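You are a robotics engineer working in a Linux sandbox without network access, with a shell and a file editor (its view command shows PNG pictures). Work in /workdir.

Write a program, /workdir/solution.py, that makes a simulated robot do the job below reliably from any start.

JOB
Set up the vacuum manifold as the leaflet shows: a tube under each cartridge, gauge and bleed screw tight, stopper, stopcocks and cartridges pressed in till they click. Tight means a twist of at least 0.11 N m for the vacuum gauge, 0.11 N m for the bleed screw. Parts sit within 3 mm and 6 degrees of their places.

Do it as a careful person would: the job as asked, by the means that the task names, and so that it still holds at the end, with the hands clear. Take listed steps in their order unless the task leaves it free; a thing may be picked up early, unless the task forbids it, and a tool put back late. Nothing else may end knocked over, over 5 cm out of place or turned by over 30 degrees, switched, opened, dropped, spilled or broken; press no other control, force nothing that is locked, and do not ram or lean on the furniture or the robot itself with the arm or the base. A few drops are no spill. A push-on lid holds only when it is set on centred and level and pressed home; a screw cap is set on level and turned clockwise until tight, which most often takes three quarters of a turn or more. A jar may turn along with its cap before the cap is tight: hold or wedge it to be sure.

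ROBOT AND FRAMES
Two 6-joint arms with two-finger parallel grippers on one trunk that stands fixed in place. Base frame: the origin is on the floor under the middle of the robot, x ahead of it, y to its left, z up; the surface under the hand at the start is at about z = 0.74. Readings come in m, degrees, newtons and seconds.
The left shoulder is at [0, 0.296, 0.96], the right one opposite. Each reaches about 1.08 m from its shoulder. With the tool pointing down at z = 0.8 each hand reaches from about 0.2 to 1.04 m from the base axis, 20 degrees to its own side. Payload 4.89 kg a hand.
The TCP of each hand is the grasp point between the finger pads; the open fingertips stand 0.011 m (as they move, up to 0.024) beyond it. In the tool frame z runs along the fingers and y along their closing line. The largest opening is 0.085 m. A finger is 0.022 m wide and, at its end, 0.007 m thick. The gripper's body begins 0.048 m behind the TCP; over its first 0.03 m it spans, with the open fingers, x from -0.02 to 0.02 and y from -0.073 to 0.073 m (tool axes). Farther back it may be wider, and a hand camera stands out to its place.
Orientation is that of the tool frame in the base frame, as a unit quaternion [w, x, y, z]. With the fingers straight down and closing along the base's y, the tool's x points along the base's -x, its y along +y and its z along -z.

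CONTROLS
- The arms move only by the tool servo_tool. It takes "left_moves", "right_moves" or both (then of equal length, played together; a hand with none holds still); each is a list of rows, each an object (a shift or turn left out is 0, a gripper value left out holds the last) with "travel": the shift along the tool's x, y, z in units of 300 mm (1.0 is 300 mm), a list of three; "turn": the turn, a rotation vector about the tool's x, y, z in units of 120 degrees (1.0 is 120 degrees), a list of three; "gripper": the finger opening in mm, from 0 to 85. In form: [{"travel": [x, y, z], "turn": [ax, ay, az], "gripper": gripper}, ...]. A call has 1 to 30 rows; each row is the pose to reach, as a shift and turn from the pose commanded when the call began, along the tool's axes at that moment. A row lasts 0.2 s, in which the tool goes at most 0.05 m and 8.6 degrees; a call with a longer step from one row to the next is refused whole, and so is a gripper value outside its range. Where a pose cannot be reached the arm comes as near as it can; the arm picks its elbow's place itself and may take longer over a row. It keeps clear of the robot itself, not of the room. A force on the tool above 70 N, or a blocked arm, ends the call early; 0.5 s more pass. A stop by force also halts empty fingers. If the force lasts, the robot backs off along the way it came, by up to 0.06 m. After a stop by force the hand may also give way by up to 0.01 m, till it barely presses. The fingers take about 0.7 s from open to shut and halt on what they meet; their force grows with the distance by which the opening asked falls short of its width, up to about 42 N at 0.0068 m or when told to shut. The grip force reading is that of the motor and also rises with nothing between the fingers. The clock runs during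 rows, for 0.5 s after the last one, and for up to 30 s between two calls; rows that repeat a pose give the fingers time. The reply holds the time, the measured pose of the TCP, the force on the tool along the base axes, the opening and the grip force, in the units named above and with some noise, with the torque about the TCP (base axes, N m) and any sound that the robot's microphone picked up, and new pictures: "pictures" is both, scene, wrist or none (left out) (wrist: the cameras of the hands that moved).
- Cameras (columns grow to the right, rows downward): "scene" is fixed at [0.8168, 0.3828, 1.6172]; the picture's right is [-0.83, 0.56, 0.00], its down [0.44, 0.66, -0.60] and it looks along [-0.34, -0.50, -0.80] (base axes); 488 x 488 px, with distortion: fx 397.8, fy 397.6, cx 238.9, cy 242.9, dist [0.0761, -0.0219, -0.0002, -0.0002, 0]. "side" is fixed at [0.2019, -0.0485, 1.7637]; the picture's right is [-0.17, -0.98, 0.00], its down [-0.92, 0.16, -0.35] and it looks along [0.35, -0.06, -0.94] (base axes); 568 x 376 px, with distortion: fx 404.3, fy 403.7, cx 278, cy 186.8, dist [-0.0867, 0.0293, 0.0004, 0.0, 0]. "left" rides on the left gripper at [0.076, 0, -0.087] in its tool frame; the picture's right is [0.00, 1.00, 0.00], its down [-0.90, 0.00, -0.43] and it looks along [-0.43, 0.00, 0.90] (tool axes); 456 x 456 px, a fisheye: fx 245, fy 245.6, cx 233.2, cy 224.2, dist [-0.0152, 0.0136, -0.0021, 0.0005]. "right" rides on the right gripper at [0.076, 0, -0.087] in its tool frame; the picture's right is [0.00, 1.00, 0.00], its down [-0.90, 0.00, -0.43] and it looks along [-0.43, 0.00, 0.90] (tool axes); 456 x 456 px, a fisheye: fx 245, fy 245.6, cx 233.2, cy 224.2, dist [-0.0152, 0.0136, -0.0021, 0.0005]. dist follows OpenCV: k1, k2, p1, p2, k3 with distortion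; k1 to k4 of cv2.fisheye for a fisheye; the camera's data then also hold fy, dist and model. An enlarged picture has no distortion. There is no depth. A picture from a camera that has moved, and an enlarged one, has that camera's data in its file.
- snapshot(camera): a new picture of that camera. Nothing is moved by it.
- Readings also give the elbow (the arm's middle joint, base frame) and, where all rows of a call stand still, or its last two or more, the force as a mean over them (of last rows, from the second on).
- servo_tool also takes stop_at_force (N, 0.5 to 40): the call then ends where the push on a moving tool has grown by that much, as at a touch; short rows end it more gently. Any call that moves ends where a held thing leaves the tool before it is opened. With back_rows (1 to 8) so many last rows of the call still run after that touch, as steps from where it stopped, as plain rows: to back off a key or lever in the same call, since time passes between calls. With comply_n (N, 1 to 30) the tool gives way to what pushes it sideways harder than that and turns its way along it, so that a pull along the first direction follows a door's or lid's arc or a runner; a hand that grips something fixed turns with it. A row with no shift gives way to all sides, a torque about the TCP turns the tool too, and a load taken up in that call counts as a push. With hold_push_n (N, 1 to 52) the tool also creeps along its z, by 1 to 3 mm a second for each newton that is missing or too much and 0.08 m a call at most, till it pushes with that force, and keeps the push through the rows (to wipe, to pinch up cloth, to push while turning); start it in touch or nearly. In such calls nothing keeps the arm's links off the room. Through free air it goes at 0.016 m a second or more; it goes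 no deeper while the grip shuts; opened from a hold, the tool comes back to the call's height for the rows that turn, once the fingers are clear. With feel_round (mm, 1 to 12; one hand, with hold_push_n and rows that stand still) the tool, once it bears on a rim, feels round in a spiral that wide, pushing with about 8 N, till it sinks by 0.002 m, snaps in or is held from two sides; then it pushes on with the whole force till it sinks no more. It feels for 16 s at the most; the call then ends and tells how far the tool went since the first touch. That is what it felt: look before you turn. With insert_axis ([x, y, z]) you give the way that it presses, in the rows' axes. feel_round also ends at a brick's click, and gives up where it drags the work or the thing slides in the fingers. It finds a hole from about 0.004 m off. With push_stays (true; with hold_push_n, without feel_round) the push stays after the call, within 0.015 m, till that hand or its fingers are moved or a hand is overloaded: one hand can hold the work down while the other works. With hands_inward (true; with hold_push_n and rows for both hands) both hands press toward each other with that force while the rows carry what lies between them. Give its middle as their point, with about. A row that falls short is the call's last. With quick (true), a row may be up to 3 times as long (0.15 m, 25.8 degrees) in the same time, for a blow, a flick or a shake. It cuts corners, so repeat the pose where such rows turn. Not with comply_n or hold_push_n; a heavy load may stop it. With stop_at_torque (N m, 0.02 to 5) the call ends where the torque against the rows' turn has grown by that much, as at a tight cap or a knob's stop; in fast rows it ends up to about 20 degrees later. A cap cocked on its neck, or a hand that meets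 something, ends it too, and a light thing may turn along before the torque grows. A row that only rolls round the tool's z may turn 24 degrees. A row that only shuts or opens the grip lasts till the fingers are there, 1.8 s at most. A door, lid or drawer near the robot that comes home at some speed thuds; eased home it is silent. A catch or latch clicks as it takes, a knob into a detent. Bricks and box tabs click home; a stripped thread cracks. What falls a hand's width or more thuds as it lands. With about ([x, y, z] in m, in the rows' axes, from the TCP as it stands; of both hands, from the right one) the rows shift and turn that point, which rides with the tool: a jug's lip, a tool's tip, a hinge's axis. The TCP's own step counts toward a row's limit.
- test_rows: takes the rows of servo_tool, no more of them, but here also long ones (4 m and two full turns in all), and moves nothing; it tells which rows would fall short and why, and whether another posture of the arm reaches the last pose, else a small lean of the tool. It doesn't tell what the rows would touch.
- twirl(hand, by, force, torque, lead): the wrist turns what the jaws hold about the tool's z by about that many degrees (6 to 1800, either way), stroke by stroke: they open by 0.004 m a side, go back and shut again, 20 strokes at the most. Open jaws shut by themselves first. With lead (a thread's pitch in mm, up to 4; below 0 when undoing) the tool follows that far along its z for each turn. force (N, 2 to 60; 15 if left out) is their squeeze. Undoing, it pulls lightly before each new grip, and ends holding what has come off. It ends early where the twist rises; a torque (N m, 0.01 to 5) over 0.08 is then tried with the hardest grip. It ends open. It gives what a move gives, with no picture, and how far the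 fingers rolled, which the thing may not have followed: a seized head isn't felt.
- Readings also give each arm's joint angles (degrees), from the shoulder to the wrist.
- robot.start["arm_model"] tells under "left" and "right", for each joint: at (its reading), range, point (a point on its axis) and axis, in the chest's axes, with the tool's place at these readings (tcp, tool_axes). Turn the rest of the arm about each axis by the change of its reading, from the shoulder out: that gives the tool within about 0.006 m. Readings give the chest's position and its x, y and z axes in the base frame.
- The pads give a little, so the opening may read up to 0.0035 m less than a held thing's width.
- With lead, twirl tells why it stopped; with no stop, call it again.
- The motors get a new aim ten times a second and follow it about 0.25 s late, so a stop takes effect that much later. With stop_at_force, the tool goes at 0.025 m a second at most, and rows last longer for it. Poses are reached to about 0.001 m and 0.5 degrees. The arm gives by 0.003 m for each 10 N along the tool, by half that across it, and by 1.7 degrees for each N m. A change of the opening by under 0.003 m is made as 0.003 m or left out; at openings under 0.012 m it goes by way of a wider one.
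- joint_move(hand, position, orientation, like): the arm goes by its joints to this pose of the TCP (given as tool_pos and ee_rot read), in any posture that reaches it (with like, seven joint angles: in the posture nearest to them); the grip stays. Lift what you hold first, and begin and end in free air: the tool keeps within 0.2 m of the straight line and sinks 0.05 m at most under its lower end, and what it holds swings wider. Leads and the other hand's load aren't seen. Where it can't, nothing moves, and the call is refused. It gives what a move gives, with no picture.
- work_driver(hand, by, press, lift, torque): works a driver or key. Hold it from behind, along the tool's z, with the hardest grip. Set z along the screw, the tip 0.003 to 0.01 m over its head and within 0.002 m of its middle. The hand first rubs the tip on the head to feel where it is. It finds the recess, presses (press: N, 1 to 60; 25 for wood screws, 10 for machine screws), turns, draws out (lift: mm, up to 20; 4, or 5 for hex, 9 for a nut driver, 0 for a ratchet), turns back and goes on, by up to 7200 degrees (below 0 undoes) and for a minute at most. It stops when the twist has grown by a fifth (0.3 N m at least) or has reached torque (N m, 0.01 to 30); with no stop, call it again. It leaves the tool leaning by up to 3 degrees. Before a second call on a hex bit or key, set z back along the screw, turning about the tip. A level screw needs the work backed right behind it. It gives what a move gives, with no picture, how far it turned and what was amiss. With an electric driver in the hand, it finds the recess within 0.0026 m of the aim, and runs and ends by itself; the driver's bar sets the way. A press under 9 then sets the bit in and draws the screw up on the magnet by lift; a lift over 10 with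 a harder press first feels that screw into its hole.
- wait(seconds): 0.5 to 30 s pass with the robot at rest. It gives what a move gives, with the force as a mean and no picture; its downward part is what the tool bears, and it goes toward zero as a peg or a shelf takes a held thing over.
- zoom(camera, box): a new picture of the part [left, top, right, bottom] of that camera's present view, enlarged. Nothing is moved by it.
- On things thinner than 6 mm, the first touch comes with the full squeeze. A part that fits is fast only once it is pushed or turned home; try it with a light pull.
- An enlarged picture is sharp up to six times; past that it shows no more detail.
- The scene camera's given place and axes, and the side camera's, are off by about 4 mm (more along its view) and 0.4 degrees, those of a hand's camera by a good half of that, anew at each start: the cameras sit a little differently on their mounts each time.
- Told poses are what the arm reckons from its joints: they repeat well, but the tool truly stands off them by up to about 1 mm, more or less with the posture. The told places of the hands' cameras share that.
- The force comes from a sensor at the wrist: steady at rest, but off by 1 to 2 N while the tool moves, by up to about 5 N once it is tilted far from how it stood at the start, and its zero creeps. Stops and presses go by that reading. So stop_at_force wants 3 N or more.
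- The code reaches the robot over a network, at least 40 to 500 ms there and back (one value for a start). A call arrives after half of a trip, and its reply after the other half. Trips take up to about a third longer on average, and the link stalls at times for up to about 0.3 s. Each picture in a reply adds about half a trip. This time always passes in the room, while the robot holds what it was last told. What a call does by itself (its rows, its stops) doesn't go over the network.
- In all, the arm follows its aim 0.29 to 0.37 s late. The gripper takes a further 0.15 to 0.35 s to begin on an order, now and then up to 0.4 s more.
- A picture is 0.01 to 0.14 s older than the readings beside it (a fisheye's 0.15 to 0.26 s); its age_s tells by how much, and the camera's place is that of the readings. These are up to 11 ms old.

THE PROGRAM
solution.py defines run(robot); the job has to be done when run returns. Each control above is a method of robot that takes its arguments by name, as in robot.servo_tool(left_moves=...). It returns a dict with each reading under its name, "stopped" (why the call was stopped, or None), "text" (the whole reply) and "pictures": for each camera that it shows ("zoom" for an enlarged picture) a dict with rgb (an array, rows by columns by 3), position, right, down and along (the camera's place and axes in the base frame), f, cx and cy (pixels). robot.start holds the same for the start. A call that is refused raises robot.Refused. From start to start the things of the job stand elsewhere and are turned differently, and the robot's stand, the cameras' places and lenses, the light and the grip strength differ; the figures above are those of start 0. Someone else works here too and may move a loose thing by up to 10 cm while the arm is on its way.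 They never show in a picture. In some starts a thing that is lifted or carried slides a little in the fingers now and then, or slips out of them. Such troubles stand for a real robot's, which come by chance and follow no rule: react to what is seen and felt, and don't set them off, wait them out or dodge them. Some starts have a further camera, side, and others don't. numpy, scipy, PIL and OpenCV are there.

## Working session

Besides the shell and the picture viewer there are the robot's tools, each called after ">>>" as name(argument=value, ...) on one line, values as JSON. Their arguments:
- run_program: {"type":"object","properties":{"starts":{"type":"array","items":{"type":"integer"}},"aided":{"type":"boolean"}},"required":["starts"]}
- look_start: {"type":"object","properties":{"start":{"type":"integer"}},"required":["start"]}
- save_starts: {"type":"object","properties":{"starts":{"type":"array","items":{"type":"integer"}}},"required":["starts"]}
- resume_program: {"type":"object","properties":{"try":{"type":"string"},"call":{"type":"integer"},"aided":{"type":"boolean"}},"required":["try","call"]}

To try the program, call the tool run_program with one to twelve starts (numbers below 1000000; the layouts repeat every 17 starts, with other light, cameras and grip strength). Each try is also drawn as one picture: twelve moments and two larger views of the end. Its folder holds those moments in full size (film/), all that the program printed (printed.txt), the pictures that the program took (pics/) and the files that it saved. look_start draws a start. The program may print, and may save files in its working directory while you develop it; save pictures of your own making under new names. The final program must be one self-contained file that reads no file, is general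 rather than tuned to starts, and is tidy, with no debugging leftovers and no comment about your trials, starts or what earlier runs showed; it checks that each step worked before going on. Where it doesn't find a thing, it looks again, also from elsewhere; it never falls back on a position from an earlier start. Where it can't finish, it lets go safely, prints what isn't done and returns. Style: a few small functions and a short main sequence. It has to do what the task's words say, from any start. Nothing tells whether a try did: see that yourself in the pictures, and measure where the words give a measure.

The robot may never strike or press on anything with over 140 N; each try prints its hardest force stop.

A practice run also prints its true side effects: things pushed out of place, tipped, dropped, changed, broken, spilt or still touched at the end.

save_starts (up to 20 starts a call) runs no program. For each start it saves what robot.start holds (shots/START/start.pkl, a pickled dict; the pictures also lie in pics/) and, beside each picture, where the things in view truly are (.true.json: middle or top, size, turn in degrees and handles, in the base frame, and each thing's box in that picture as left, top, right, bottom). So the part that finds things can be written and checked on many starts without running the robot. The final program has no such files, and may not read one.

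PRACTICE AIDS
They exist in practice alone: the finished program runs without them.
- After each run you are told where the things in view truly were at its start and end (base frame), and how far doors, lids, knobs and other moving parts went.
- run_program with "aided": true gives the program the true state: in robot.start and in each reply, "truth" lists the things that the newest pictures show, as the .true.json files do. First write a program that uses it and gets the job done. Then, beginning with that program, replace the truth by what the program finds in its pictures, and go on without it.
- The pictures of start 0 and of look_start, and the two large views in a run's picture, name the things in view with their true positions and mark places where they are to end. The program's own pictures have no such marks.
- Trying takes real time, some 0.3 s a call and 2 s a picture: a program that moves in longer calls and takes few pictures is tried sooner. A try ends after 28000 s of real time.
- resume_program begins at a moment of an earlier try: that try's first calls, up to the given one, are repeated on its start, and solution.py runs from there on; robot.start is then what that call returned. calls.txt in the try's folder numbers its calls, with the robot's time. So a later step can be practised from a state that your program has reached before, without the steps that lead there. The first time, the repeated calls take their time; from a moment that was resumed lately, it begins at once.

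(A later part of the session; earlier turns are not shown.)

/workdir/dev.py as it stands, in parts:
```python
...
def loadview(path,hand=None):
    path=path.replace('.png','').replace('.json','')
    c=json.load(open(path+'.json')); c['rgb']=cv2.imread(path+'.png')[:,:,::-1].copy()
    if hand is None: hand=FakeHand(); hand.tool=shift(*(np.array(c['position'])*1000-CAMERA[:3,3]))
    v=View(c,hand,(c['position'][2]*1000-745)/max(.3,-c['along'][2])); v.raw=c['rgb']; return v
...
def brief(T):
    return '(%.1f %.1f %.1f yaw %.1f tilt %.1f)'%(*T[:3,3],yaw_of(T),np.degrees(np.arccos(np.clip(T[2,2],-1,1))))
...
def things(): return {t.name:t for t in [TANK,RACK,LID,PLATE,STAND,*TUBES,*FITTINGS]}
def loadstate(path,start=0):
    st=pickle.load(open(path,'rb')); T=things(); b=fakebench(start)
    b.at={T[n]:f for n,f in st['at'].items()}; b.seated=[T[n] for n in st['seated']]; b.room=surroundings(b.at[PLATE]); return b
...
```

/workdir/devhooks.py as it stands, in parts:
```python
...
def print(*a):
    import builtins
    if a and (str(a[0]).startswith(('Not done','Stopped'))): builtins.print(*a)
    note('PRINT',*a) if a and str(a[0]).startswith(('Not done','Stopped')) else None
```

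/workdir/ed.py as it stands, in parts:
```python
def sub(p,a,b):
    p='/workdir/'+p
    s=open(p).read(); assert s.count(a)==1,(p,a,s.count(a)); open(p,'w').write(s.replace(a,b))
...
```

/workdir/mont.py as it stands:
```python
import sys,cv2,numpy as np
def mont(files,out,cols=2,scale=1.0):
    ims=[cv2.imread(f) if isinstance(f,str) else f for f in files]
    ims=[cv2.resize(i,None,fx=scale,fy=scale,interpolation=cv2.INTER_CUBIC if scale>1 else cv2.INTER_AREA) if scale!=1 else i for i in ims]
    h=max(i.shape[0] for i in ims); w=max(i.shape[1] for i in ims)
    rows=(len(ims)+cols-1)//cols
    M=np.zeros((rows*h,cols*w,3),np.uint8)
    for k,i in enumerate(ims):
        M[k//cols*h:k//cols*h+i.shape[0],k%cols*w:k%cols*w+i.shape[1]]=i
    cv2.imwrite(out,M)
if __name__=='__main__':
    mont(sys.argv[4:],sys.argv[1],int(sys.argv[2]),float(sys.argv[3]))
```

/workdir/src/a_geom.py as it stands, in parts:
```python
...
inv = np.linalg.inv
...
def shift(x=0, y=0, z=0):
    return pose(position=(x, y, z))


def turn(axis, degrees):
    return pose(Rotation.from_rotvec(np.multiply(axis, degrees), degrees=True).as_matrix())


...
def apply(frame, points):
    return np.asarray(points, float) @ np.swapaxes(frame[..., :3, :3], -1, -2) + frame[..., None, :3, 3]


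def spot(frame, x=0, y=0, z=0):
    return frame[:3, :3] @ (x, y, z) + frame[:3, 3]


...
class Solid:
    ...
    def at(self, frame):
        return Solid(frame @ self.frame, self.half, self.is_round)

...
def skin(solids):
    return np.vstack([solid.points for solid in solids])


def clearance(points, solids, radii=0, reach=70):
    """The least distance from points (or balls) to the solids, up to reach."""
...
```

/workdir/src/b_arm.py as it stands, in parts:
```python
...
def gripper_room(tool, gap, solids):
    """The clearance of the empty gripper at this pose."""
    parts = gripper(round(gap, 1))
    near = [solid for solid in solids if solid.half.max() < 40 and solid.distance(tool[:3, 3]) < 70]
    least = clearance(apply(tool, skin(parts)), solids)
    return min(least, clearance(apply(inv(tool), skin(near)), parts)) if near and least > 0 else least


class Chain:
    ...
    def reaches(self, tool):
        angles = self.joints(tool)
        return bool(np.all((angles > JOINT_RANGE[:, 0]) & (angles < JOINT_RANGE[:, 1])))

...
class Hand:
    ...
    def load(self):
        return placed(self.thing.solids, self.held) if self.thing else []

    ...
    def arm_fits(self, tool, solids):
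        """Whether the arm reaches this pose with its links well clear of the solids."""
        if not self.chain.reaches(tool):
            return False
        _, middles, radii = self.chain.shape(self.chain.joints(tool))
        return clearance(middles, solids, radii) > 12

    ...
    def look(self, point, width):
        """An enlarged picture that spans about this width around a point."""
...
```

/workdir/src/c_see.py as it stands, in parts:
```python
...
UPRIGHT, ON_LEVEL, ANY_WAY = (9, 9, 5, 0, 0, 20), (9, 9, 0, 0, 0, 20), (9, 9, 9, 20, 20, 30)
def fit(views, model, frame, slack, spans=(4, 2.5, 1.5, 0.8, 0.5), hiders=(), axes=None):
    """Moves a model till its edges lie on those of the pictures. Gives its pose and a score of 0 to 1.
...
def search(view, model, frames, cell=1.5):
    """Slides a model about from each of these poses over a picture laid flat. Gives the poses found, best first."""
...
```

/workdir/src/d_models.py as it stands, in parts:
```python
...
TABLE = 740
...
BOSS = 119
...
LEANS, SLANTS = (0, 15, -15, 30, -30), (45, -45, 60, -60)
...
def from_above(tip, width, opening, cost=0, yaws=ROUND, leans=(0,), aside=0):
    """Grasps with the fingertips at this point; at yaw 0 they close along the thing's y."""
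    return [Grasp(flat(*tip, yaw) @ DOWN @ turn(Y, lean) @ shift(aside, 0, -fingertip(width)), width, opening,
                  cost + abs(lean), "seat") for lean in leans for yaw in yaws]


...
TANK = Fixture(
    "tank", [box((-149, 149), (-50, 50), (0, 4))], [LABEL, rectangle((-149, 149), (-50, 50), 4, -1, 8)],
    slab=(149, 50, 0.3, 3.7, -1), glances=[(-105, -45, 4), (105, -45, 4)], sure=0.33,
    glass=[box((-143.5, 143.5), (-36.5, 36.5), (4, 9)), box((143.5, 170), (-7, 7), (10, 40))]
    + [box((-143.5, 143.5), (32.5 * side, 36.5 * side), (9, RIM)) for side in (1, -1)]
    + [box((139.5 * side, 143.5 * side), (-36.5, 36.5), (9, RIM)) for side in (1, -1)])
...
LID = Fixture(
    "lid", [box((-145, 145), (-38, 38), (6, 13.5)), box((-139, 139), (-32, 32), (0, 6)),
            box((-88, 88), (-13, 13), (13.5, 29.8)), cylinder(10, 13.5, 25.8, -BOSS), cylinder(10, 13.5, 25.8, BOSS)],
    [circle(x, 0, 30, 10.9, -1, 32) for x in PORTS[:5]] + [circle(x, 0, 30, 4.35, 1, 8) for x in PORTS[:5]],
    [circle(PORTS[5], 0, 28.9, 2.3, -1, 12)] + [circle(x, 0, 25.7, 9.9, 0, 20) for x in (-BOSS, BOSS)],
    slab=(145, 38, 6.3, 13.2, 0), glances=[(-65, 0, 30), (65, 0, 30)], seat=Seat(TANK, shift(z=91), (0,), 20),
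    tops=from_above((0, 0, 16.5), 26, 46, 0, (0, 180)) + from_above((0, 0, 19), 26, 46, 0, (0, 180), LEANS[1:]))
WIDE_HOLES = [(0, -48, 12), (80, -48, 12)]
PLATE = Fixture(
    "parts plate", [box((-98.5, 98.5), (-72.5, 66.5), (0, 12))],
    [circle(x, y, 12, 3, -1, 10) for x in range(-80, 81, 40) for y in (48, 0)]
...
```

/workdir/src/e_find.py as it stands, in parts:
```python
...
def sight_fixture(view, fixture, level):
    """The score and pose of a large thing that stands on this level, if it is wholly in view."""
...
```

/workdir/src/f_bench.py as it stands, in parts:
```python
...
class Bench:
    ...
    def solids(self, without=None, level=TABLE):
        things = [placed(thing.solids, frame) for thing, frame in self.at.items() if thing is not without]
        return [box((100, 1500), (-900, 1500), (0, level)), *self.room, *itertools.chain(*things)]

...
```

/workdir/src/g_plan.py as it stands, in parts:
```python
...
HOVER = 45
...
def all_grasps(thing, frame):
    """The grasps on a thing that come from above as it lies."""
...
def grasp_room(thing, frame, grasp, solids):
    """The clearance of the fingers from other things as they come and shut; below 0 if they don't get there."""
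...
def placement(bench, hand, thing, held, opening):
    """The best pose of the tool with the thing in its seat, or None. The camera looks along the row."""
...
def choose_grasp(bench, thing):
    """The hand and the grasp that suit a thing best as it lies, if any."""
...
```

```bash
cd /workdir; cat src/b_arm.py; python3 - <<'E'
import json
for n in ('199','200','256','257'):
    print(json.load(open(f'runs/046_start131/pics/{n}_zoom.json')))
E
```

```text
# ---------------------------------------------------------------- the arms

UPPER_ARM, FOREARM, SIDESTEP, WRIST, TOOL = 425, 392, 134, 100, 242
JOINT_RANGE = np.array([(-110, 110), (-60, 100), (14, 148), (-40, 235), (22, 158), (-170, 170)])
GIVE = 0.52
CAMERA = shift(76, 0, -87) @ turn(Y, -25.5) @ turn(Z, 90)


def fingertip(gap):
    """How far the fingertips stand beyond the TCP at this opening."""
    return np.sqrt(57.15 ** 2 - (gap / 2 - 5.5) ** 2) - 32.9


@functools.cache
def gripper(gap):
    """The gripper's solids in the tool frame; the two pads come first."""
    tip, y = fingertip(gap), gap / 2
    fingers = [((-11, 11), (y, y + 6.8), (tip - 37, tip)),
               ((-8, 8), (y + 6.8, y + 13), (tip - 37, tip - 6)),
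               ((-20, 20), (y + 1, y + 16), (tip - 62, tip - 37)),
               ((-14, 14), (y + 16, y / 2 + 45), (-58, tip - 44)),
               ((-20, 20), (0, 66 + gap / 12), (-97, -58))]
    return ([box(x, np.multiply(side, ys), z) for x, ys, z in fingers for side in (1, -1)]
            + [box((-20, 20), (-25, 25), (-58, -46)), cylinder(40, -200, -97),
               box((-55, -31), (-20, 20), (-116, -78)), box((36, 97), (-17, 17), (-120, -83))])


def gripper_room(tool, gap, solids):
    """The clearance of the empty gripper at this pose."""
    parts = gripper(round(gap, 1))
    near = [solid for solid in solids if solid.half.max() < 40 and solid.distance(tool[:3, 3]) < 70]
    least = clearance(apply(tool, skin(parts)), solids)
    return min(least, clearance(apply(inv(tool), skin(near)), parts)) if near and least > 0 else least


class Chain:
    """The kinematics of one arm, elbow up. side is 1 for the right arm and -1 for the left."""

    def __init__(self, side, base):
        self.side, self.base = side, np.array(base, float)

    def joints(self, tool):
        """The joint angles for a tool pose; out of range where it is too near or too far."""
        axis = tool[:3, 2]
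        wrist = tool[:3, 3] - TOOL * axis - self.base
        radius = max(np.hypot(wrist[0], wrist[1]), SIDESTEP)
        swing = np.arctan2(wrist[1], wrist[0]) - self.side * np.arcsin(SIDESTEP / radius)
        out = np.array([np.cos(swing), np.sin(swing), 0])
        lean = np.arctan2(axis @ out, axis[2]) - np.pi / 2
        link = np.sin(lean) * out + np.cos(lean) * Z
        ahead, up = (wrist - WRIST * link) @ out, (wrist - WRIST * link)[2]
        cosine = (ahead ** 2 + up ** 2 - UPPER_ARM ** 2 - FOREARM ** 2) / (2 * UPPER_ARM * FOREARM)
        elbow = np.arccos(np.clip(cosine, -1, 1)) * (radius > SIDESTEP + 60)
        lift = np.arctan2(ahead, up) - np.arctan2(FOREARM * np.sin(elbow), UPPER_ARM + FOREARM * cosine)
        return np.degrees([
            self.side * swing, lift, elbow, (lift + elbow - lean + np.pi) % (2 * np.pi) - np.pi / 2,
            np.arccos(np.clip(self.side * axis @ np.cross(Z, out), -1, 1)),
            np.arctan2(self.side * tool[:3, 1] @ link, -tool[:3, 0] @ link)])

    def reaches(self, tool):
        angles = self.joints(tool)
        return bool(np.all((angles > JOINT_RANGE[:, 0]) & (angles < JOINT_RANGE[:, 1])))

    def shape(self, angles):
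        """The tool pose at these joint angles, and the arm as balls (middles and radii)."""
        swing, lift, elbow, pitch, bend, roll = np.radians(angles)
        out = np.array([np.cos(swing), self.side * np.sin(swing), 0])
        inward = self.side * np.cross(Z, out)
        lean = lift + elbow - pitch + np.pi / 2
        upper, fore, link, square = (np.sin(a) * out + np.cos(a) * Z
                                     for a in (lift, lift + elbow, lean, lean + np.pi / 2))
        axis = np.cos(bend) * inward + np.sin(bend) * square
        x = -np.cos(roll) * link - self.side * np.sin(roll) * np.cross(axis, link)
        knee = self.base + UPPER_ARM * upper
        end = knee + FOREARM * fore
        wrist = end + SIDESTEP * inward + WRIST * link
        rods = [(self.base + 138 * inward, knee + 138 * inward, 6, 60),
                (knee + 25 * inward, knee + 150 * inward, 3, 60),
                (knee + 7 * inward, end + 7 * inward, 8, 42),
                (end - 13 * inward, end + 127 * inward, 4, 42),
                (end + SIDESTEP * inward - 15 * link, wrist + 10 * link, 3, 42),
                (wrist - 20 * axis, wrist + 60 * axis, 3, 42)]
        middles = np.vstack([np.linspace(a, b, count) for a, b, count, _ in rods])
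        radii = np.concatenate([np.full(count, radius) for _, _, count, radius in rods])
        return pose(np.column_stack([x, np.cross(axis, x), axis]), wrist + TOOL * axis), middles, radii


class Hand:
    """One arm with its gripper and camera. What slips from it is noted in lost."""

    def __init__(self, robot, name, lost):
        self.robot, self.name, self.lost, self.heard = robot, name, lost, ""
        base = np.add(robot.start["chest position"], robot.start["arm_model"][name]["point"][0]) * 1000
        self.chain = Chain(1 if name == "right" else -1, base)
        self.lens = robot.start["pictures"][name]
        self.eye = CAMERA[:3, 3]
        self.park = shift(400, -340 * self.chain.side, 1200) @ DOWN
        self.thing = self.grasp = self.held = self.tries = self.other = None
        self.read(robot.start)
        self.aim = self.tool

    @property
    def load(self):
        return placed(self.thing.solids, self.held) if self.thing else []

    def read(self, reply):
        w, x, y, z = reply[self.name + "_ee_rot"]
        self.tool = pose(Rotation.from_quat([x, y, z, w]).as_matrix(),
                         np.multiply(reply[self.name + "_tool_pos"], 1000))
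        self.gap = reply[self.name + "_finger_gap"] * 1000
        self.force = np.array(reply[self.name + "_contact_force"])  # DEV
        self.torque = np.array(reply[self.name + "_torque"])  # DEV

    def ask(self, control, **arguments):
        try:
            return getattr(self.robot, control)(**arguments)
        except self.robot.Refused as refusal:
            raise Trouble(f"a call for the {self.name} arm was refused: {refusal}") from refusal

    def call(self, control, **arguments):
        """Moves the arm by a control, takes the readings and checks that nothing held is lost."""
        reply = self.ask(control, **arguments)
        self.read(reply)
        self.other.read(reply)
        self.aim, self.heard = self.tool, self.heard + reply["text"]
        trace(self, control, arguments, reply)  # DEV
        for hand in (self, self.other):
            if hand.thing and hand.gap < 0.3:
                thing, hand.thing = hand.thing, None
                self.lost[thing] = hand.tool @ hand.held
                raise Trouble(f"the {thing.name} slipped from the fingers")
        return reply

    def servo(self, tools, gap=None, **options):
        """Sends the tool through these poses, one a row. Rows count from the aim, the pose last commanded."""
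        rows = [{"travel": (step[:3, 3] / 300).tolist(), "turn": (spin_of(step) / 120).tolist()}
                | ({} if gap is None else {"gripper": float(np.clip(gap, 0, 85))}) for step in inv(self.aim) @ tools]
        reply = self.call("servo_tool", **{self.name + "_moves": rows}, **options)
        if not reply["stopped"] and "hold_push_n" not in options and apart(tools[-1], self.tool) < 5:
            self.aim = between(tools[-1], self.tool, 0.2)
        return reply

    def line(self, goal, step=25, rest=2, **options):
        """Moves straight to the goal and rests there for some rows."""
        count = int(min(30 - rest, max(apart(self.aim, goal) / step, angle_between(self.aim, goal) / 7) + 1))
        return self.servo([between(self.aim, goal, (k + 1) / count) for k in range(count)] + [goal] * rest, **options)

    def stay(self, rows, **options):
        return self.servo([self.aim] * rows, **options)

    def press(self, force, **options):
        """Pushes straight down with this force, which leaves the aim deeper than the tool."""
        self.stay(8, hold_push_n=force, insert_axis=(-self.aim[2, :3]).tolist(), **options)
        self.aim = shift(z=-GIVE * force) @ self.tool

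    def grip(self, gap):
        self.stay(2, gap=gap)
        return self.gap

    def body(self, tool):
        """The arm's links, its gripper and its load as solids, with the tool at this pose."""
        _, middles, radii = self.chain.shape(self.chain.joints(tool))
        links = [Solid(shift(*middle), (radius + 15,) * 3, True) for middle, radius in zip(middles, radii)]
        return links + placed(gripper(round(self.gap)) + self.load, tool)

    def arm_fits(self, tool, solids):
        """Whether the arm reaches this pose with its links well clear of the solids."""
        if not self.chain.reaches(tool):
            return False
        _, middles, radii = self.chain.shape(self.chain.joints(tool))
        return clearance(middles, solids, radii) > 12

    def room_along(self, path, solids, gap):
        """The least clearance of the arm, gripper and load over a list of joint angles."""
        tools, middles, radii = map(np.array, zip(*map(self.chain.shape, path)))
        points = apply(tools, skin(gripper(round(gap)) + self.load))
        own = norm(points[:, ::7, None] - middles[:, None, :17], axis=-1) - radii[:, None, :17]
        return min(clearance(points, solids), clearance(middles, solids, radii), own.min() - 10)

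    def route(self, goal, solids, gap):
        """Joint angles in short steps that lead to the goal clear of the solids, or None."""
        start, end = self.chain.joints(self.aim), self.chain.joints(goal)
        at_start, at_end = self.room_along([start], solids, gap), self.room_along([end], solids, gap)
        best, most = None, min(4, at_start - 1, at_end - 1)
        for stops in self.detours(goal) if at_end > 0 else ():
            if all(map(self.chain.reaches, stops)):
                corners = [start, *map(self.chain.joints, stops), end]
                path = np.vstack([self.steps(a, b) for a, b in zip(corners, corners[1:])])
                room = self.room_along(path, solids, gap)
                if room >= most:
                    best, most = path, room
                if room >= min(20, at_start - 1, at_end - 1):
                    break
        return best

    def detours(self, goal):
        yield []
        top = max(self.tool[2, 3], goal[2, 3])
        for height in (top, top + 50, top + 110):
            over = [shift(z=height - end[2, 3]) @ end for end in (self.tool, goal)]
            yield from ([over[0]], [over[1]], over)
        level = [frame_along(-Z, end[:3, 0], end[:3, 3] + 50 * Z) for end in (self.tool, goal)]
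        yield from ([level[0]], [level[1]], level, [level[0], shift(z=25) @ goal])
        park = self.park
        yield from ([park], [park, over[1]], [over[0], park], [over[0], park, over[1]], [level[0], park])
        chance = np.random.default_rng(0)
        for _ in range(150):
            yield [shift(*chance.uniform((-150, -100, 0), (30, 100, 200))) @ end for end in (self.tool, goal)]

    def steps(self, start, end):
        tools = [self.chain.shape(angles)[0] for angles in np.linspace(start, end, 9)]
        count = 8 * max(max(norm(a[:3, 3] - b[:3, 3]) / 44, angle_between(a, b) / 7.6)
                        for a, b in zip(tools, tools[1:]))
        return np.linspace(start, end, int(count) + 2)[1:]

    def travel(self, goal, solids, gap=None):
        """Moves through free air to the goal, round the solids and the other arm."""
        solids = solids + self.other.body(self.other.tool)
        path = self.route(goal, solids, self.gap if gap is None else gap) if self.chain.reaches(goal) else None
        if path is None:
            raise Trouble(f"the {self.name} arm has no free way")
        tools = [self.chain.shape(angles)[0] for angles in path] + [goal] * 2
        for piece in np.array_split(tools, -(-len(tools) // 24)):
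            if self.servo(piece, gap)["stopped"]:
                raise Trouble(f"the {self.name} arm was stopped on its way")
        if norm(self.tool[:3, 3] - goal[:3, 3]) > 10:
            raise Trouble(f"the {self.name} arm fell short")

    def look(self, point, width):
        """An enlarged picture that spans about this width around a point."""
        local = spot(inv(self.tool @ CAMERA), *point)
        off_axis = np.arctan2(norm(local[:2]), local[2])
        middle = (self.lens["cx"], self.lens["cy"]) + self.lens["f"] * off_axis * unit(local[:2])
        half = max(38, self.lens["f"] * np.arctan(width / 2 / norm(local)))
        middle = np.clip(middle, half, np.array(self.lens["rgb"].shape[1::-1]) - half)
        corners = [int(round(v)) for v in (*(middle - half), *(middle + half))]
        return View(self.ask("zoom", camera=self.name, box=corners)["pictures"]["zoom"], self, norm(local))


{'position': [0.5957, -0.0255, 0.9989], 'right': [-1.0, -0.0018, -0.0023], 'down': [-0.0025, 0.9295, 0.3689], 'along': [0.0014, 0.3689, -0.9295], 'f': 682.3, 'cx': 226.9, 'cy': 305.1, 'age_s': 0.215}
{'position': [0.5958, -0.0255, 0.9989], 'right': [-1.0, -0.0018, -0.0024], 'down': [-0.0025, 0.9295, 0.3689], 'along': [0.0015, 0.3689, -0.9295], 'f': 430.6, 'cx': 232.8, 'cy': 592.0, 'age_s': 0.201}
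{'position': [0.5977, -0.0248, 1.0], 'right': [-1.0, -0.0013, 0.0053], 'down': [0.0007, 0.9308, 0.3655], 'along': [-0.0054, 0.3654, -0.9308], 'f': 687.2, 'cx': 228.5, 'cy': 307.1, 'age_s': 0.197}
{'position': [0.5977, -0.0248, 1.0], 'right': [-1.0, -0.0013, 0.0053], 'down': [0.0007, 0.9308, 0.3655], 'along': [-0.0054, 0.3654, -0.9308], 'f': 430.6, 'cx': 232.8, 'cy': 592.0, 'age_s': 0.197}
```

```bash
cd /workdir; cat > t_131.py <<'E'
from dev import *
b=loadstate('runs/032_start46/state_lid.pkl',46)
for t,f in b.at.items(): print(t.name,brief(f))
print(choose_grasp(b,LID))
vs=[loadview(f'runs/046_start131/pics/{n}_zoom') for n in (256,257)]
for v in vs: v.hand_solids=[]
s,f=sight_fixture(loadview('runs/046_start131/pics/018_zoom'),LID,TABLE); print(s,brief(f))
f,s=fit(vs,LID,f,UPRIGHT); print(s,brief(f))
s,ft=sight_fixture(loadview('runs/046_start131/pics/018_zoom'),TANK,TABLE); print(s,ft is not None and brief(ft))
b.at[LID]=f
print(choose_grasp(b,LID))
sol=b.solids(without=LID,level=TABLE-.5)
for g in all_grasps(LID,f):
    tool=f@g.pose
    print(brief(tool),[ (h.name,h.chain.reaches(tool),h.arm_fits(tool,sol),h.arm_fits(tool@shift(z=-HOVER),sol), placement(b,h,LID,inv(g.pose),g.opening) is not None) for h in b.hands], round(grasp_room(LID,f,g,sol[1:]),1), round(gripper_room(tool,g.opening,sol[1:]),1))
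E
python3 t_131.py; ls shots/12/pics; python3 - <<'E'
import json
for t in json.load(open('/workdir/shots/12/pics/000_scene.true.json'))['things']: print(t['name'],t['centre'],t.get('turn'))
E
```

```text
parts plate (734.9 -303.4 740.0 yaw 0.2 tilt 0.0)
tank (706.5 -48.5 739.0 yaw -89.5 tilt 0.0)
lid (596.4 -24.1 740.0 yaw -89.3 tilt 0.0)
tube stand (768.9 228.2 740.0 yaw -1.4 tilt 0.0)
bleed screw (689.8 -466.5 740.5 yaw 149.8 tilt 19.5)
red stopcock (783.7 -482.9 746.4 yaw 104.4 tilt 90.0)
yellow stopcock (563.5 -274.6 746.5 yaw 8.0 tilt 89.9)
purple stopcock (609.9 -368.0 746.7 yaw -4.6 tilt 90.1)
red cartridge (744.7 -436.7 745.9 yaw 36.2 tilt 86.7)
stopper (689.6 -418.2 746.5 yaw -60.5 tilt 90.0)
blue stopcock (481.4 14.2 746.4 yaw 49.3 tilt 89.9)
gauge (815.2 -354.9 743.0 yaw 0.0 tilt 0.0)
blue cartridge (804.8 -158.6 744.3 yaw -75.2 tilt 75.2)
green cartridge (923.3 -68.8 748.0 yaw 8.8 tilt 87.1)
green stopcock (481.0 -359.5 746.6 yaw 58.3 tilt 90.0)
yellow cartridge (514.2 -282.4 747.4 yaw 82.6 tilt 87.5)
purple cartridge (550.2 -136.8 748.2 yaw -141.8 tilt 87.5)
rack (705.7 -47.2 749.6 yaw -88.9 tilt 0.0)
tube 1 (704.3 22.8 754.1 yaw -88.9 tilt 0.0)
tube 2 (704.8 -5.2 754.1 yaw -88.9 tilt 0.0)
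tube 3 (705.4 -33.2 754.1 yaw -88.9 tilt 0.0)
tube 4 (706.0 -61.2 754.1 yaw -88.9 tilt 0.0)
tube 5 (706.5 -89.2 754.1 yaw -88.9 tilt 0.0)
(<dev.Hand object at 0x7fbbf8770b90>, Grasp(pose=array([[-1.  ,  0.  ,  0.  , -0.  ],
       [ 0.  ,  1.  ,  0.  ,  0.  ],
       [-0.  ,  0.  , -1.  , 40.26],
       [ 0.  ,  0.  ,  0.  ,  1.  ]]), width=26, opening=46, cost=0, use='seat'))
0.8132016831232934 (593.4 -20.8 740.0 yaw -89.3 tilt 0.0)
0.8909950979423471 (598.1 -21.4 737.2 yaw -89.2 tilt 0.0)
0.6119975850911308 (703.7 -41.4 740.0 yaw -88.5 tilt 0.0)
(<dev.Hand object at 0x7fbbf8770b90>, Grasp(pose=array([[-1.  ,  0.  ,  0.  , -0.  ],
       [ 0.  ,  1.  ,  0.  ,  0.  ],
       [-0.  ,  0.  , -1.  , 40.26],
       [ 0.  ,  0.  ,  0.  ,  1.  ]]), width=26, opening=46, cost=0, use='seat'))
(598.1 -21.4 777.4 yaw 90.8 tilt 180.0) [('left', True, True, True, True), ('right', True, True, True, True)] 1.7 1.7
(598.1 -21.4 777.4 yaw -89.2 tilt 180.0) [('left', True, True, True, True), ('right', True, True, True, True)] 1.7 1.7
(598.2 -27.6 779.1 yaw 90.8 tilt 165.0) [('left', True, True, True, True), ('right', True, True, True, True)] 1.6 1.6
(598.1 -15.3 779.1 yaw -89.2 tilt 165.0) [('left', True, True, True, True), ('right', True, True, True, True)] 1.8 1.8
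(598.1 -15.3 779.1 yaw 90.8 tilt 165.0) [('left', True, True, True, True), ('right', True, True, True, True)] 1.8 1.8
(598.2 -27.6 779.1 yaw -89.2 tilt 165.0) [('left', True, True, True, True), ('right', True, True, True, True)] 1.6 1.6
(598.3 -33.3 776.7 yaw 90.8 tilt 150.0) [('left', True, True, True, True), ('right', True, True, True, True)] -1 1.5
(598.0 -9.6 776.7 yaw -89.2 tilt 150.0) [('left', True, True, True, True), ('right', True, True, True, True)] -1 1.8
(598.0 -9.6 776.7 yaw 90.8 tilt 150.0) [('left', True, True, True, True), ('right', True, True, True, True)] -1 1.8
(598.3 -33.3 776.7 yaw -89.2 tilt 150.0) [('left', True, True, True, True), ('right', True, True, True, True)] -1 1.5
000_left.json
000_left.png
000_left.true.json
000_right.json
000_right.png
000_right.true.json
000_scene.json
000_scene.png
000_scene.true.json
000_side.json
000_side.png
000_side.true.json
manifold tank [0.705, -0.054, 0.788] None
collection rack [0.83, -0.03, 0.778] None
manifold lid [0.595, -0.025, 0.755] None
collection tube [0.693, 0.231, 0.781] None
collection tube [0.731, 0.231, 0.781] None
collection tube [0.769, 0.23, 0.781] None
collection tube [0.807, 0.229, 0.781] None
collection tube [0.845, 0.228, 0.781] None
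red stopcock [0.802, -0.473, 0.745] None
red cartridge [0.776, -0.41, 0.749] None
yellow stopcock [0.572, -0.287, 0.745] None
yellow cartridge [0.52, -0.243, 0.749] None
green stopcock [0.498, -0.362, 0.745] None
green cartridge [0.957, -0.06, 0.749] None
blue stopcock [0.499, 0.008, 0.745] None
blue cartridge [0.814, -0.19, 0.749] None
```

```bash
cd /workdir; nproc; cat > t_fixgrasp.py <<'E'
from dev import *
import re
from multiprocessing import Pool
def job(a):
    name,path=a
    s=int(re.search(r'start(\d+)',path).group(1)); b=loadstate(path,s); th=things()[name]; f0=b.at[th]
    def room():
        h,g=choose_grasp(b,th)
        if not h: return None
        return g,grasp_room(th,b.at[th],g,b.solids(without=th)[1:])
    r=room(); out=f'{name} L{s%17} room {r and round(r[1],1)} cost {r and r[0].cost} {r and r[0].use}'
    rng=np.random.default_rng(s); bad=[]; n=0; sh=0
    for k in range(300):
        d=rng.uniform(20,100); an=rng.uniform(0,6.28)
        f=shift(d*np.cos(an),d*np.sin(an))@f0@turn(Z,rng.uniform(-25,25)*(k%2))
        others=b.solids(without=th)[1:]
        if clearance(apply(f,skin(th.solids)),others)<1 or clearance(apply(inv(f),skin([o for o in others if o.half.max()<60])),th.solids)<1: continue
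        b.at[th]=f; n+=1
        r=room()
        if not r: bad.append(brief(inv(b.at[TANK])@f))
        elif r[0].use=='shift': sh+=1
        if n==25: break
    return out+f' moved: {len(bad)}/{n} no grasp, {sh} shift '+' '.join(bad[:3])
jobs=[]
for name in sys.argv[1:]:
    by={int(re.search(r'start(\d+)',p).group(1))%17:p for p in sorted(glob.glob(f'runs/03*/state_{name}.pkl'))}
    jobs+=[(name,by[k]) for k in sorted(by)]
with Pool(4) as p:
    for o in p.imap(job,jobs): print(o,flush=True)
E
time OMP_NUM_THREADS=1 timeout 500 python3 t_fixgrasp.py lid rack
```

```text
2
lid L0 room 10.0 cost 0 seat moved: 1/25 no grasp, 1 shift (14.1 -91.4 0.3 yaw 4.0 tilt 0.0)
lid L1 room 70 cost 0 seat moved: 0/25 no grasp, 0 shift 
lid L2 room 70 cost 0 seat moved: 0/25 no grasp, 0 shift 
lid L3 room 11.1 cost 0 seat moved: 8/25 no grasp, 0 shift (-31.3 -94.1 -2.0 yaw -1.9 tilt 0.0) (23.8 -106.0 -2.0 yaw -1.9 tilt 0.0) (-16.9 -104.4 -2.0 yaw -1.9 tilt 0.0)
lid L4 room 15.7 cost 0 seat moved: 1/25 no grasp, 0 shift (-45.1 -104.7 -0.9 yaw 3.6 tilt 0.0)
lid L5 room 70 cost 0 seat moved: 0/25 no grasp, 0 shift 
lid L6 room 52.2 cost 0 seat moved: 0/25 no grasp, 0 shift 
lid L7 room 46.4 cost 0 seat moved: 0/25 no grasp, 0 shift 
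lid L8 room 70 cost 0 seat moved: 0/25 no grasp, 0 shift 
lid L9 room 70 cost 0 seat moved: 0/25 no grasp, 0 shift 
lid L10 room 69.0 cost 0 seat moved: 0/25 no grasp, 0 shift 
lid L11 room 22.4 cost 0 seat moved: 2/25 no grasp, 0 shift (-63.9 -93.2 -1.3 yaw 1.0 tilt 0.0) (-47.4 -101.9 -1.3 yaw 1.0 tilt 0.0)
lid L12 room 4.2 cost 0 seat moved: 3/25 no grasp, 1 shift (-79.9 -92.1 1.0 yaw -4.7 tilt 0.0) (-82.9 -88.6 1.0 yaw 0.2 tilt 0.0) (-67.8 -92.2 1.0 yaw 0.2 tilt 0.0)
lid L13 room 70 cost 0 seat moved: 0/25 no grasp, 0 shift 
lid L14 room 70 cost 0 seat moved: 0/25 no grasp, 0 shift 
lid L15 room 62.5 cost 0 seat moved: 0/25 no grasp, 0 shift 
lid L16 room 70 cost 0 seat moved: 0/25 no grasp, 0 shift 
rack L0 room 51.1 cost 0 seat moved: 0/25 no grasp, 0 shift 
rack L1 room 41.7 cost 0 seat moved: 0/25 no grasp, 0 shift 
rack L2 room 40.6 cost 0 seat moved: 0/25 no grasp, 0 shift 
rack L3 room 51.5 cost 0 seat moved: 0/25 no grasp, 0 shift 
rack L4 room 63.2 cost 0 seat moved: 0/25 no grasp, 0 shift 
rack L5 room 49.1 cost 0 seat moved: 0/25 no grasp, 0 shift 
rack L6 room 45.9 cost 0 seat moved: 0/25 no grasp, 0 shift 
rack L7 room 56.4 cost 0 seat moved: 0/25 no grasp, 0 shift 
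rack L8 room 49.3 cost 0 seat moved: 0/25 no grasp, 0 shift 
rack L9 room 49.7 cost 0 seat moved: 0/25 no grasp, 0 shift 
rack L10 room 56.0 cost 0 seat moved: 0/25 no grasp, 0 shift 
rack L11 room 44.0 cost 0 seat moved: 0/25 no grasp, 0 shift 
rack L12 room 43.8 cost 0 seat moved: 0/25 no grasp, 0 shift 
rack L13 room 39.1 cost 0 seat moved: 0/25 no grasp, 0 shift 
rack L14 room 45.0 cost 0 seat moved: 0/25 no grasp, 0 shift 
rack L15 room 34.4 cost 15 seat moved: 0/25 no grasp, 0 shift 
rack L16 room 58.1 cost 0 seat moved: 0/25 no grasp, 0 shift 
real	0m53.786s
user	1m44.714s
sys	0m0.184s
```

```bash
cd /workdir; python3 - <<'E'
from ed import sub
sub('src/d_models.py','''    tops=from_above((0, 0, 16.5), 26, 46, 0, (0, 180)) + from_above((0, 0, 19), 26, 46, 0, (0, 180), LEANS[1:]))
''','''    tops=from_above((0, 0, 16.5), 26, 46, 0, (0, 180)) + from_above((0, 0, 19), 26, 46, 0, (0, 180), LEANS[1:])
    + from_above((0, 0, 20), 26, 40, 50, (0, 180)) + from_above((0, 0, 23), 26, 36, 80, (0, 180))
    + [grasp._replace(use="shift") for x in (-BOSS, BOSS) for grasp in from_above((x, 0, 15.5), 20, 30, 120, (90, -90))])
''')
E
time OMP_NUM_THREADS=1 timeout 500 python3 t_fixgrasp.py lid; N=1 ./lg 032_start46 "" 400 150 | grep -n "=====" ; cat build.py; cat lg
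```

```text
lid L0 room 10.0 cost 0 seat moved: 0/25 no grasp, 1 shift 
lid L1 room 70 cost 0 seat moved: 0/25 no grasp, 0 shift 
lid L2 room 70 cost 0 seat moved: 0/25 no grasp, 0 shift 
lid L3 room 11.1 cost 0 seat moved: 0/25 no grasp, 1 shift 
lid L4 room 15.7 cost 0 seat moved: 0/25 no grasp, 0 shift 
lid L5 room 70 cost 0 seat moved: 0/25 no grasp, 0 shift 
lid L6 room 52.2 cost 0 seat moved: 0/25 no grasp, 0 shift 
lid L7 room 46.4 cost 0 seat moved: 0/25 no grasp, 0 shift 
lid L8 room 70 cost 0 seat moved: 0/25 no grasp, 0 shift 
lid L9 room 70 cost 0 seat moved: 0/25 no grasp, 0 shift 
lid L10 room 69.0 cost 0 seat moved: 0/25 no grasp, 0 shift 
lid L11 room 22.4 cost 0 seat moved: 0/25 no grasp, 0 shift 
lid L12 room 4.2 cost 0 seat moved: 0/25 no grasp, 2 shift 
lid L13 room 70 cost 0 seat moved: 0/25 no grasp, 0 shift 
lid L14 room 70 cost 0 seat moved: 0/25 no grasp, 0 shift 
lid L15 room 62.5 cost 0 seat moved: 0/25 no grasp, 0 shift 
lid L16 room 70 cost 0 seat moved: 0/25 no grasp, 0 shift 
12:## ===== rack call 34 t 117.60
36:## ===== tube 1 call 98 t 256.70
43:## ===== tube 2 call 119 t 302.30
52:## ===== tube 3 call 142 t 342.70
61:## ===== tube 4 call 165 t 383.90
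70:## ===== tube 5 call 188 t 425.80
77:## ===== lid call 207 t 462.70
85:## ===== gauge call 229 t 496.60
94:## ===== bleed screw call 251 t 625.00
105:## ===== stopper call 280 t 847.00
116:## ===== red stopcock call 315 t 923.10
130:## ===== yellow stopcock call 364 t 1038.10
140:## ===== green stopcock call 398 t 1111.20
151:## ===== blue stopcock call 432 t 1190.50
162:## ===== purple stopcock call 466 t 1267.90
173:## ===== red cartridge call 500 t 1345.10
183:## ===== yellow cartridge call 535 t 1430.60
192:## ===== green cartridge call 556 t 1472.90
202:## ===== blue cartridge call 590 t 1552.50
214:## ===== purple cartridge call 629 t 1641.30
"""python3 build.py [final | exp/file.py | -] [state.pkl] [stop=name]"""
import glob,sys,base64,re
args=[a for a in sys.argv[1:] if '=' not in a]; opts=dict(a.split('=') for a in sys.argv[1:] if '=' in a)
what=args[0] if args else '-'
files=sorted(glob.glob('/workdir/src/[a-z]_*.py'))
text='\n\n\n'.join(open(f).read().strip('\n') for f in files)+'\n'
if what=='final':
    text=''.join(l for l in text.splitlines(True) if not l.rstrip().endswith('# DEV'))
else:
    text+='\n\n'+open('/workdir/devhooks.py').read()
    if len(args)>1: text+='\nSTATE=%r\n'%base64.b64encode(open(args[1],'rb').read())
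    if 'stop' in opts: text+='\nSTOP=%r\n'%opts['stop'].replace('_',' ')
    if what!='-': text+='\n\n'+open(what).read()
    if len(args)>1:
        import pickle; s=pickle.load(open('/workdir/shots/0/start.pkl','rb'))
        text+='''
_run=run
def run(robot):
    pics={n:robot.snapshot(camera=n)['pictures'][n] for n in ('left','right')}
    robot.start={'arm_model':%r,**robot.wait(seconds=0.5),'pictures':pics}
    _run(robot)
'''%(s['arm_model'],)
compile(text,'solution.py','exec')
open('/workdir/solution.py','w').write(text)
print(len(text.splitlines()),'lines')
#!/usr/bin/env python3
"lg run [from-regex] [n] [width] ; env S=1 keeps sightings, N=1 notes only"
import sys,re,os
a=sys.argv[1:]+['']*4; L=open(f'/workdir/runs/{a[0]}/log.txt').read().split('\n')
if a[1]: L=L[next(i for i,l in enumerate(L) if re.search(a[1],l)):]
out=[]
for l in L:
    if ' zoom ' in l[:12] and not os.environ.get('Z'): continue
    if l.startswith('##   sight') and not os.environ.get('S'): continue
    if os.environ.get('N') and not l.startswith('##'): continue
    l=re.sub(r'head pan[^|]*\|?','',l).replace('np.float64','').replace('stopped in row','STOP').replace('stop_at_force','saf').replace(' servo moves=',' n').replace('yaw ','').replace('tilt ','').replace('the commanded pose is now the measured one','')
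    l=re.sub(r' \((left|right) hand\): the force on the tool changed by as much as.*?(\||$)',' force |',l)
    l=re.sub(r' T\[[^\]]*\]',lambda m:m.group(0) if os.environ.get('T') else '',l); l=re.sub(r' +',' ',l)
    out.append(l[:int(a[3] or 200)])
print('\n'.join(out[:int(a[2] or 1000)]))
real	0m30.804s
user	0m59.280s
sys	0m0.102s
```

```bash
cd /workdir; cat > exp/lidhigh.py <<'E'
_tops=list(LID.tops); LID.tops=[g for g in _tops if g.use=='shift']
_set_down=set_down
def set_down(bench,hand):
    hand.look(spot(hand.tool@hand.held),350)
    _set_down(bench,hand)
    LID.tops=[g for g in _tops if g.cost==80]
E
python3 build.py exp/lidhigh.py runs/032_start46/state_lid.pkl stop=gauge
```

```text
2055 lines
```

>>> resume_program(try="032_start46", call=207)

```text
start 46: the program ran to its end; ended at 545 s after 42 calls; force stops 0; side effects: none; picture: runs/047_start46/film.png
truly, at the start (base frame, m): manifold tank middle [0.705, -0.055, 0.788], turned -88.0 degrees; collection rack middle [0.83, -0.03, 0.778], turned -90.0 degrees; manifold lid middle [0.595, -0.025, 0.755], turned -89.0 degrees; collection tube middle [0.694, 0.231, 0.781], turned -91.0 degrees; collection tube middle [0.731, 0.23, 0.781], turned -91.0 degrees; collection tube middle [0.769, 0.229, 0.781], turned -91.0 degrees; collection tube middle [0.807, 0.229, 0.781], turned -91.0 degrees; collection tube middle [0.845, 0.228, 0.781], turned -91.0 degrees; red stopcock middle [0.802, -0.473, 0.745], turned 104.0 degrees; red cartridge middle [0.776, -0.411, 0.749], turned -146.0 degrees; yellow stopcock middle [0.572, -0.288, 0.745], turned 7.0 degrees; yellow cartridge middle [0.52, -0.243, 0.749], turned -97.0 degrees; green stopcock middle [0.498, -0.363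, 0.745], turned 58.0 degrees; green cartridge middle [0.957, -0.061, 0.749], turned -171.0 degrees; blue stopcock middle [0.499, 0.008, 0.745], turned 48.0 degrees; blue cartridge middle [0.814, -0.19, 0.749], turned 103.0 degrees
truly, at the end (base frame, m): manifold tank middle [0.705, -0.055, 0.788], turned -88.0 degrees; collection rack middle [0.706, -0.046, 0.787], turned 92.0 degrees; manifold lid middle [0.705, -0.045, 0.846], turned -88.0 degrees; collection tube middle [0.704, 0.024, 0.791], turned 2.0 degrees; collection tube middle [0.705, -0.004, 0.791], turned -72.0 degrees; collection tube middle [0.705, -0.032, 0.791], turned -117.0 degrees; collection tube middle [0.706, -0.06, 0.791], turned -118.0 degrees; collection tube middle [0.707, -0.088, 0.791], turned -89.0 degrees; red stopcock middle [0.802, -0.473, 0.745], turned 104.0 degrees; red cartridge middle [0.776, -0.411, 0.749], turned -146.0 degrees; yellow stopcock middle [0.572, -0.288, 0.745], turned 7.0 degrees; yellow cartridge middle [0.52, -0.243, 0.749], turned -97.0 degrees; green stopcock middle [0.498, -0.363, 0.745], turned 58.0 degrees; green cartridge middle [0.957, -0.061, 0.749], turned -171.0 degrees; blue stopcock middle [0.499, 0.008, 0.745], turned 48.0 degrees; blue cartridge middle [0.812, -0.19, 0.749], turned -179.0 degrees
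Stopped: dev stop
Not done: gauge, bleed screw, stopper, red stopcock, yellow stopcock, green stopcock, blue stopcock, purple stopcock, red cartridge, yellow cartridge, green cartridge, blue cartridge, purple cartridge
```

```bash
cd /workdir; ./lg 047_start46 "" 100 190
```

```text
## ===== lid call 210 t 0.00
## plan lid right shift w 20 less 0 room 28.06 (597.9 -143.1 779.6 -179.3 180.0)
211 469.9s l n21 -> (400.4 338.7 1202.0 -179.7 179.7) gap 28.1 F[-0.2 0.4 1.2] 
212 473.7s r n14 -> (597.4 -142.6 824.6 -179.3 179.7) gap 39.9 F[ 0.2 -0.1 0.3] 
## measure lid 0.88 3 (594.3 -25.0 740.4 -89.3 0.0) was (596.4 -24.1 740.0 -89.3 0.0)
## plan lid right shift w 20 less 0 room 29.86 (595.7 -143.9 780.0 -179.3 180.0)
215 476.0s r n3 -> (595.7 -144.0 825.1 -179.3 179.8) gap 30.0 F[ 0.6 -0.1 0.2] 
216 478.5s r n8 saf=8 -> (595.6 -143.9 788.4 -179.3 179.8) gap 30.0 F[ 0.6 -0.3 0.7] 
217 480.8s r n7 saf=6 -> (595.5 -144.0 780.5 -179.3 179.7) gap 30.0 F[ 0.2 -0.1 0.9] 
218 482.5s r n2 -> (595.5 -144.0 780.7 -179.3 179.8) gap 20.1 F[ 0.4 -0.2 0.8] 
219 484.0s r n3 -> (595.4 -143.8 793.2 -179.2 179.8) gap 20.1 F[ 0.5 0. -3.3] 
220 485.9s r n5 -> (595.5 -144.2 839.2 -179.3 179.9) gap 20.1 F[ 0.3 -0.4 -3.4] 
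222 490.0s r n9 -> (400.9 51.7 820.6 135.8 179.4) gap 20.5 F[ 1.1 -0.6 -3.2] 
223 495.2s r n24 saf=4 -> (401.8 52.2 781.2 135.8 179.3) gap 20.1 F[ 0.1 -0.5 1.2] STOP 22 force |
224 496.9s r n2 -> (401.9 52.2 781.2 135.8 179.3) gap 30.4 F[ 0.8 -0.2 0.8] 
225 499.2s r n7 -> (401.1 51.5 846.4 135.8 179.3) gap 30.4 F[ 0.4 -0.3 -0.1] 
## plan lid left seat w 26 less 0 room 70.00 (484.9 136.6 786.8 -134.3 180.0)
226 503.7s r n17 -> (400.4 -338.5 1201.2 180.0 179.7) gap 30.4 F[0.8 0.2 0.3] 
227 507.2s l n13 -> (484.8 136.9 832.7 -133.9 179.7) gap 45.9 F[-0.4 0.5 1.1] 
## measure lid 0.87 3 (483.8 137.4 739.3 -133.5 0.0) was (484.9 136.6 740.0 -134.3 0.0)
## plan lid left seat w 26 less 0 room 70.00 (483.8 137.4 786.1 -133.5 180.0)
230 509.5s l n3 -> (483.9 137.3 831.9 -133.5 179.7) gap 36.0 F[-0.1 0.3 1.2] 
231 512.0s l n8 saf=8 -> (483.6 137.6 794.7 -133.5 179.7) gap 36.0 F[0. 0. 1.6] 
232 514.3s l n7 saf=6 -> (483.8 138.2 786.4 -133.5 179.7) gap 36.0 F[-0.3 -0.6 1.2] 
233 516.2s l n2 -> (483.8 138.1 786.5 -133.5 179.6) gap 26.1 F[-0.7 -0.1 1.1] 
234 517.7s l n3 -> (484.0 138.0 800.1 -133.5 179.6) gap 26.1 F[-0.5 -0.1 -2.7] 
235 519.8s l n6 -> (483.8 137.9 845.3 -133.5 179.6) gap 26.1 F[-0.6 -0.3 -3. ] 
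236 522.5s l n8 -> (546.2 -49.6 912.6 -89.4 179.6) gap 26.1 F[ 0.1 -0.2 -2.7] 
## carrier tank 0.70 (706.1 -45.9 739.9 -88.4 0.0) d[-2.6 -0.4 0.9 | 0.0 0.0 1.1] rival 0.63
239 526.3s l n9 -> (706.0 -44.5 898.2 -88.4 179.9) gap 26.1 F[-0.5 0. -2.5] 
## held lid 0.83 0.83 d[0.3 -0.1 0.4 | 0.0 0.2 -0.1] gap 26.10
242 529.4s l n3 -> (707.0 -45.1 890.8 -87.9 179.3) gap 26.1 F[-0.2 0.4 -2.6] 
243 532.2s l n15 saf=5 -> (705.8 -45.2 880.7 -88.2 179.4) gap 26.1 F[-1.1 0. -1.6] STOP 11 force |
## touch lid 3.06
244 534.8s l n8 hold_push_n=20 insert_axis=[0.0043961362802246865, -0.009832304801448845, 0.9999419982019442] -> (705.8 -45.4 877.1 -88.2 179.3) gap 26.1 F[-7.4 4.2 16.7] 
245 537.3s l n2 -> (705.7 -45.4 877.2 -88.2 179.3) gap 35.6 F[0. 0.2 1.1] 
246 539.6s l n7 -> (706.9 -45.9 932.9 -88.2 179.3) gap 35.6 F[0.6 0.1 0.2] 
## seated lid 0.89 d[-0.2 -0.3 -0.3 | 0.2 0.0 -0.0]
## ===== gauge call 248 t 539.60
## PRINT Stopped: dev stop
249 545.2s l n19 -> (399.6 339.9 1198.2 180.0 179.7) gap 35.6 F[ 0.2 -0.1 0.4] 
## PRINT Not done: gauge, bleed screw, stopper, red stopcock, yellow stopcock, green stopcock, blue stopcock, purple stopcock, red cartridge, yellow cartridge, green cartridge, blue cartridg
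```

View /workdir/runs/047_start46/film.png

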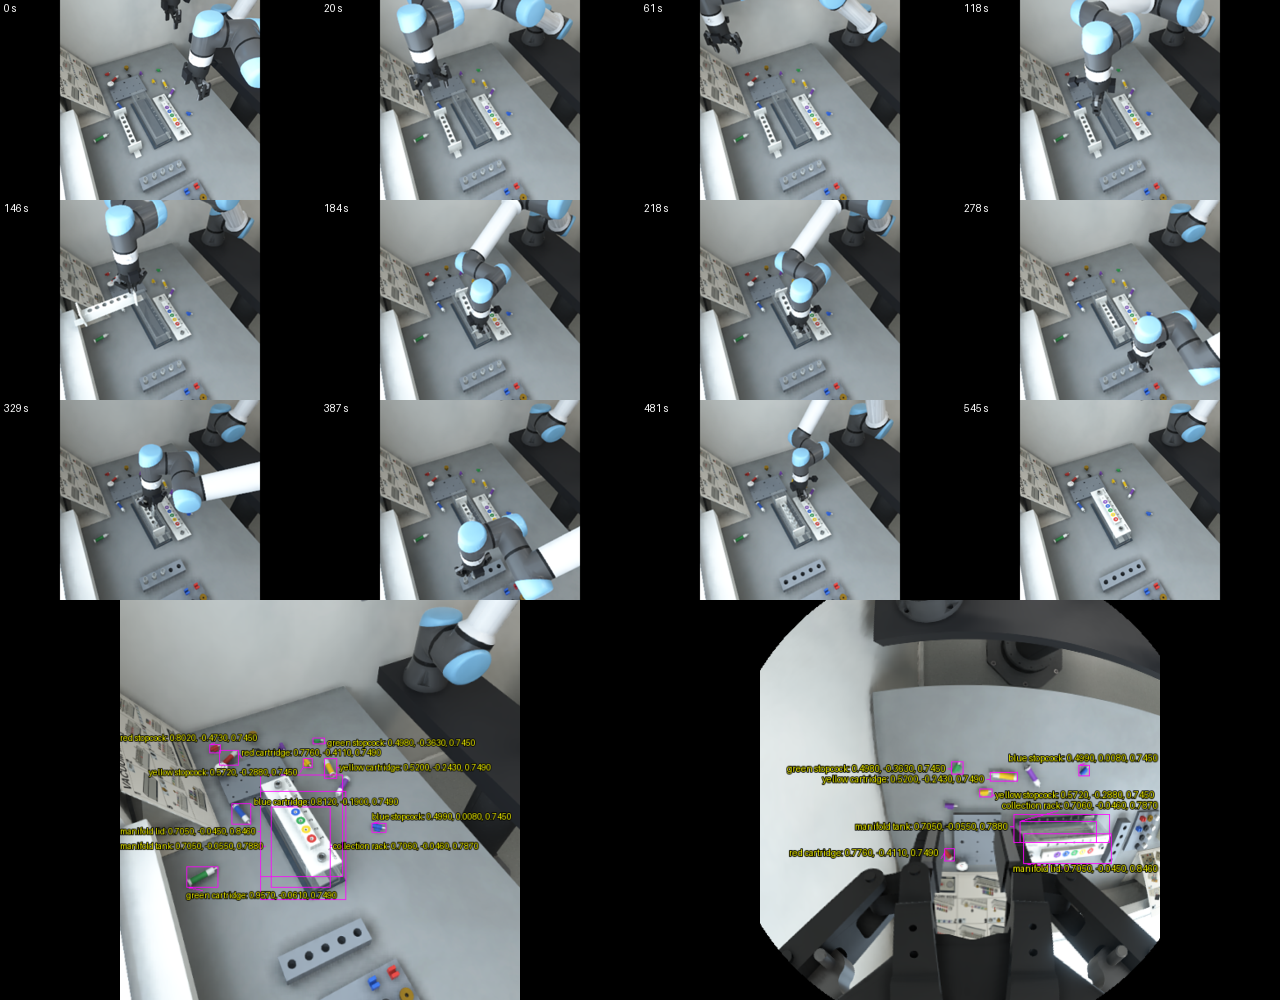

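```bash
cd /workdir; python3 - <<'E'
from ed import sub
sub('src/d_models.py','''    + [grasp._replace(use="shift") for x in (-BOSS, BOSS) for grasp in from_above((x, 0, 15.5), 20, 30, 120, (90, -90))])
''','''    + [grasp._replace(use="shift") for x in (-BOSS, BOSS)
       for grasp in from_above((x, 0, 15.5), 20, 30, 120, (90, -90))])
''')
E
python3 build.py final; cp solution.py v/final5.py; cp -r src src_final5; diff v/final4.py solution.py; awk 'length>120' solution.py; grep -n "DEV\|note(\|open(\|pickle" solution.py
```

```text
1958 lines
697c697,700
<     tops=from_above((0, 0, 16.5), 26, 46, 0, (0, 180)) + from_above((0, 0, 19), 26, 46, 0, (0, 180), LEANS[1:]))
---
>     tops=from_above((0, 0, 16.5), 26, 46, 0, (0, 180)) + from_above((0, 0, 19), 26, 46, 0, (0, 180), LEANS[1:])
>     + from_above((0, 0, 20), 26, 40, 50, (0, 180)) + from_above((0, 0, 23), 26, 36, 80, (0, 180))
>     + [grasp._replace(use="shift") for x in (-BOSS, BOSS)
>        for grasp in from_above((x, 0, 15.5), 20, 30, 120, (90, -90))])
```

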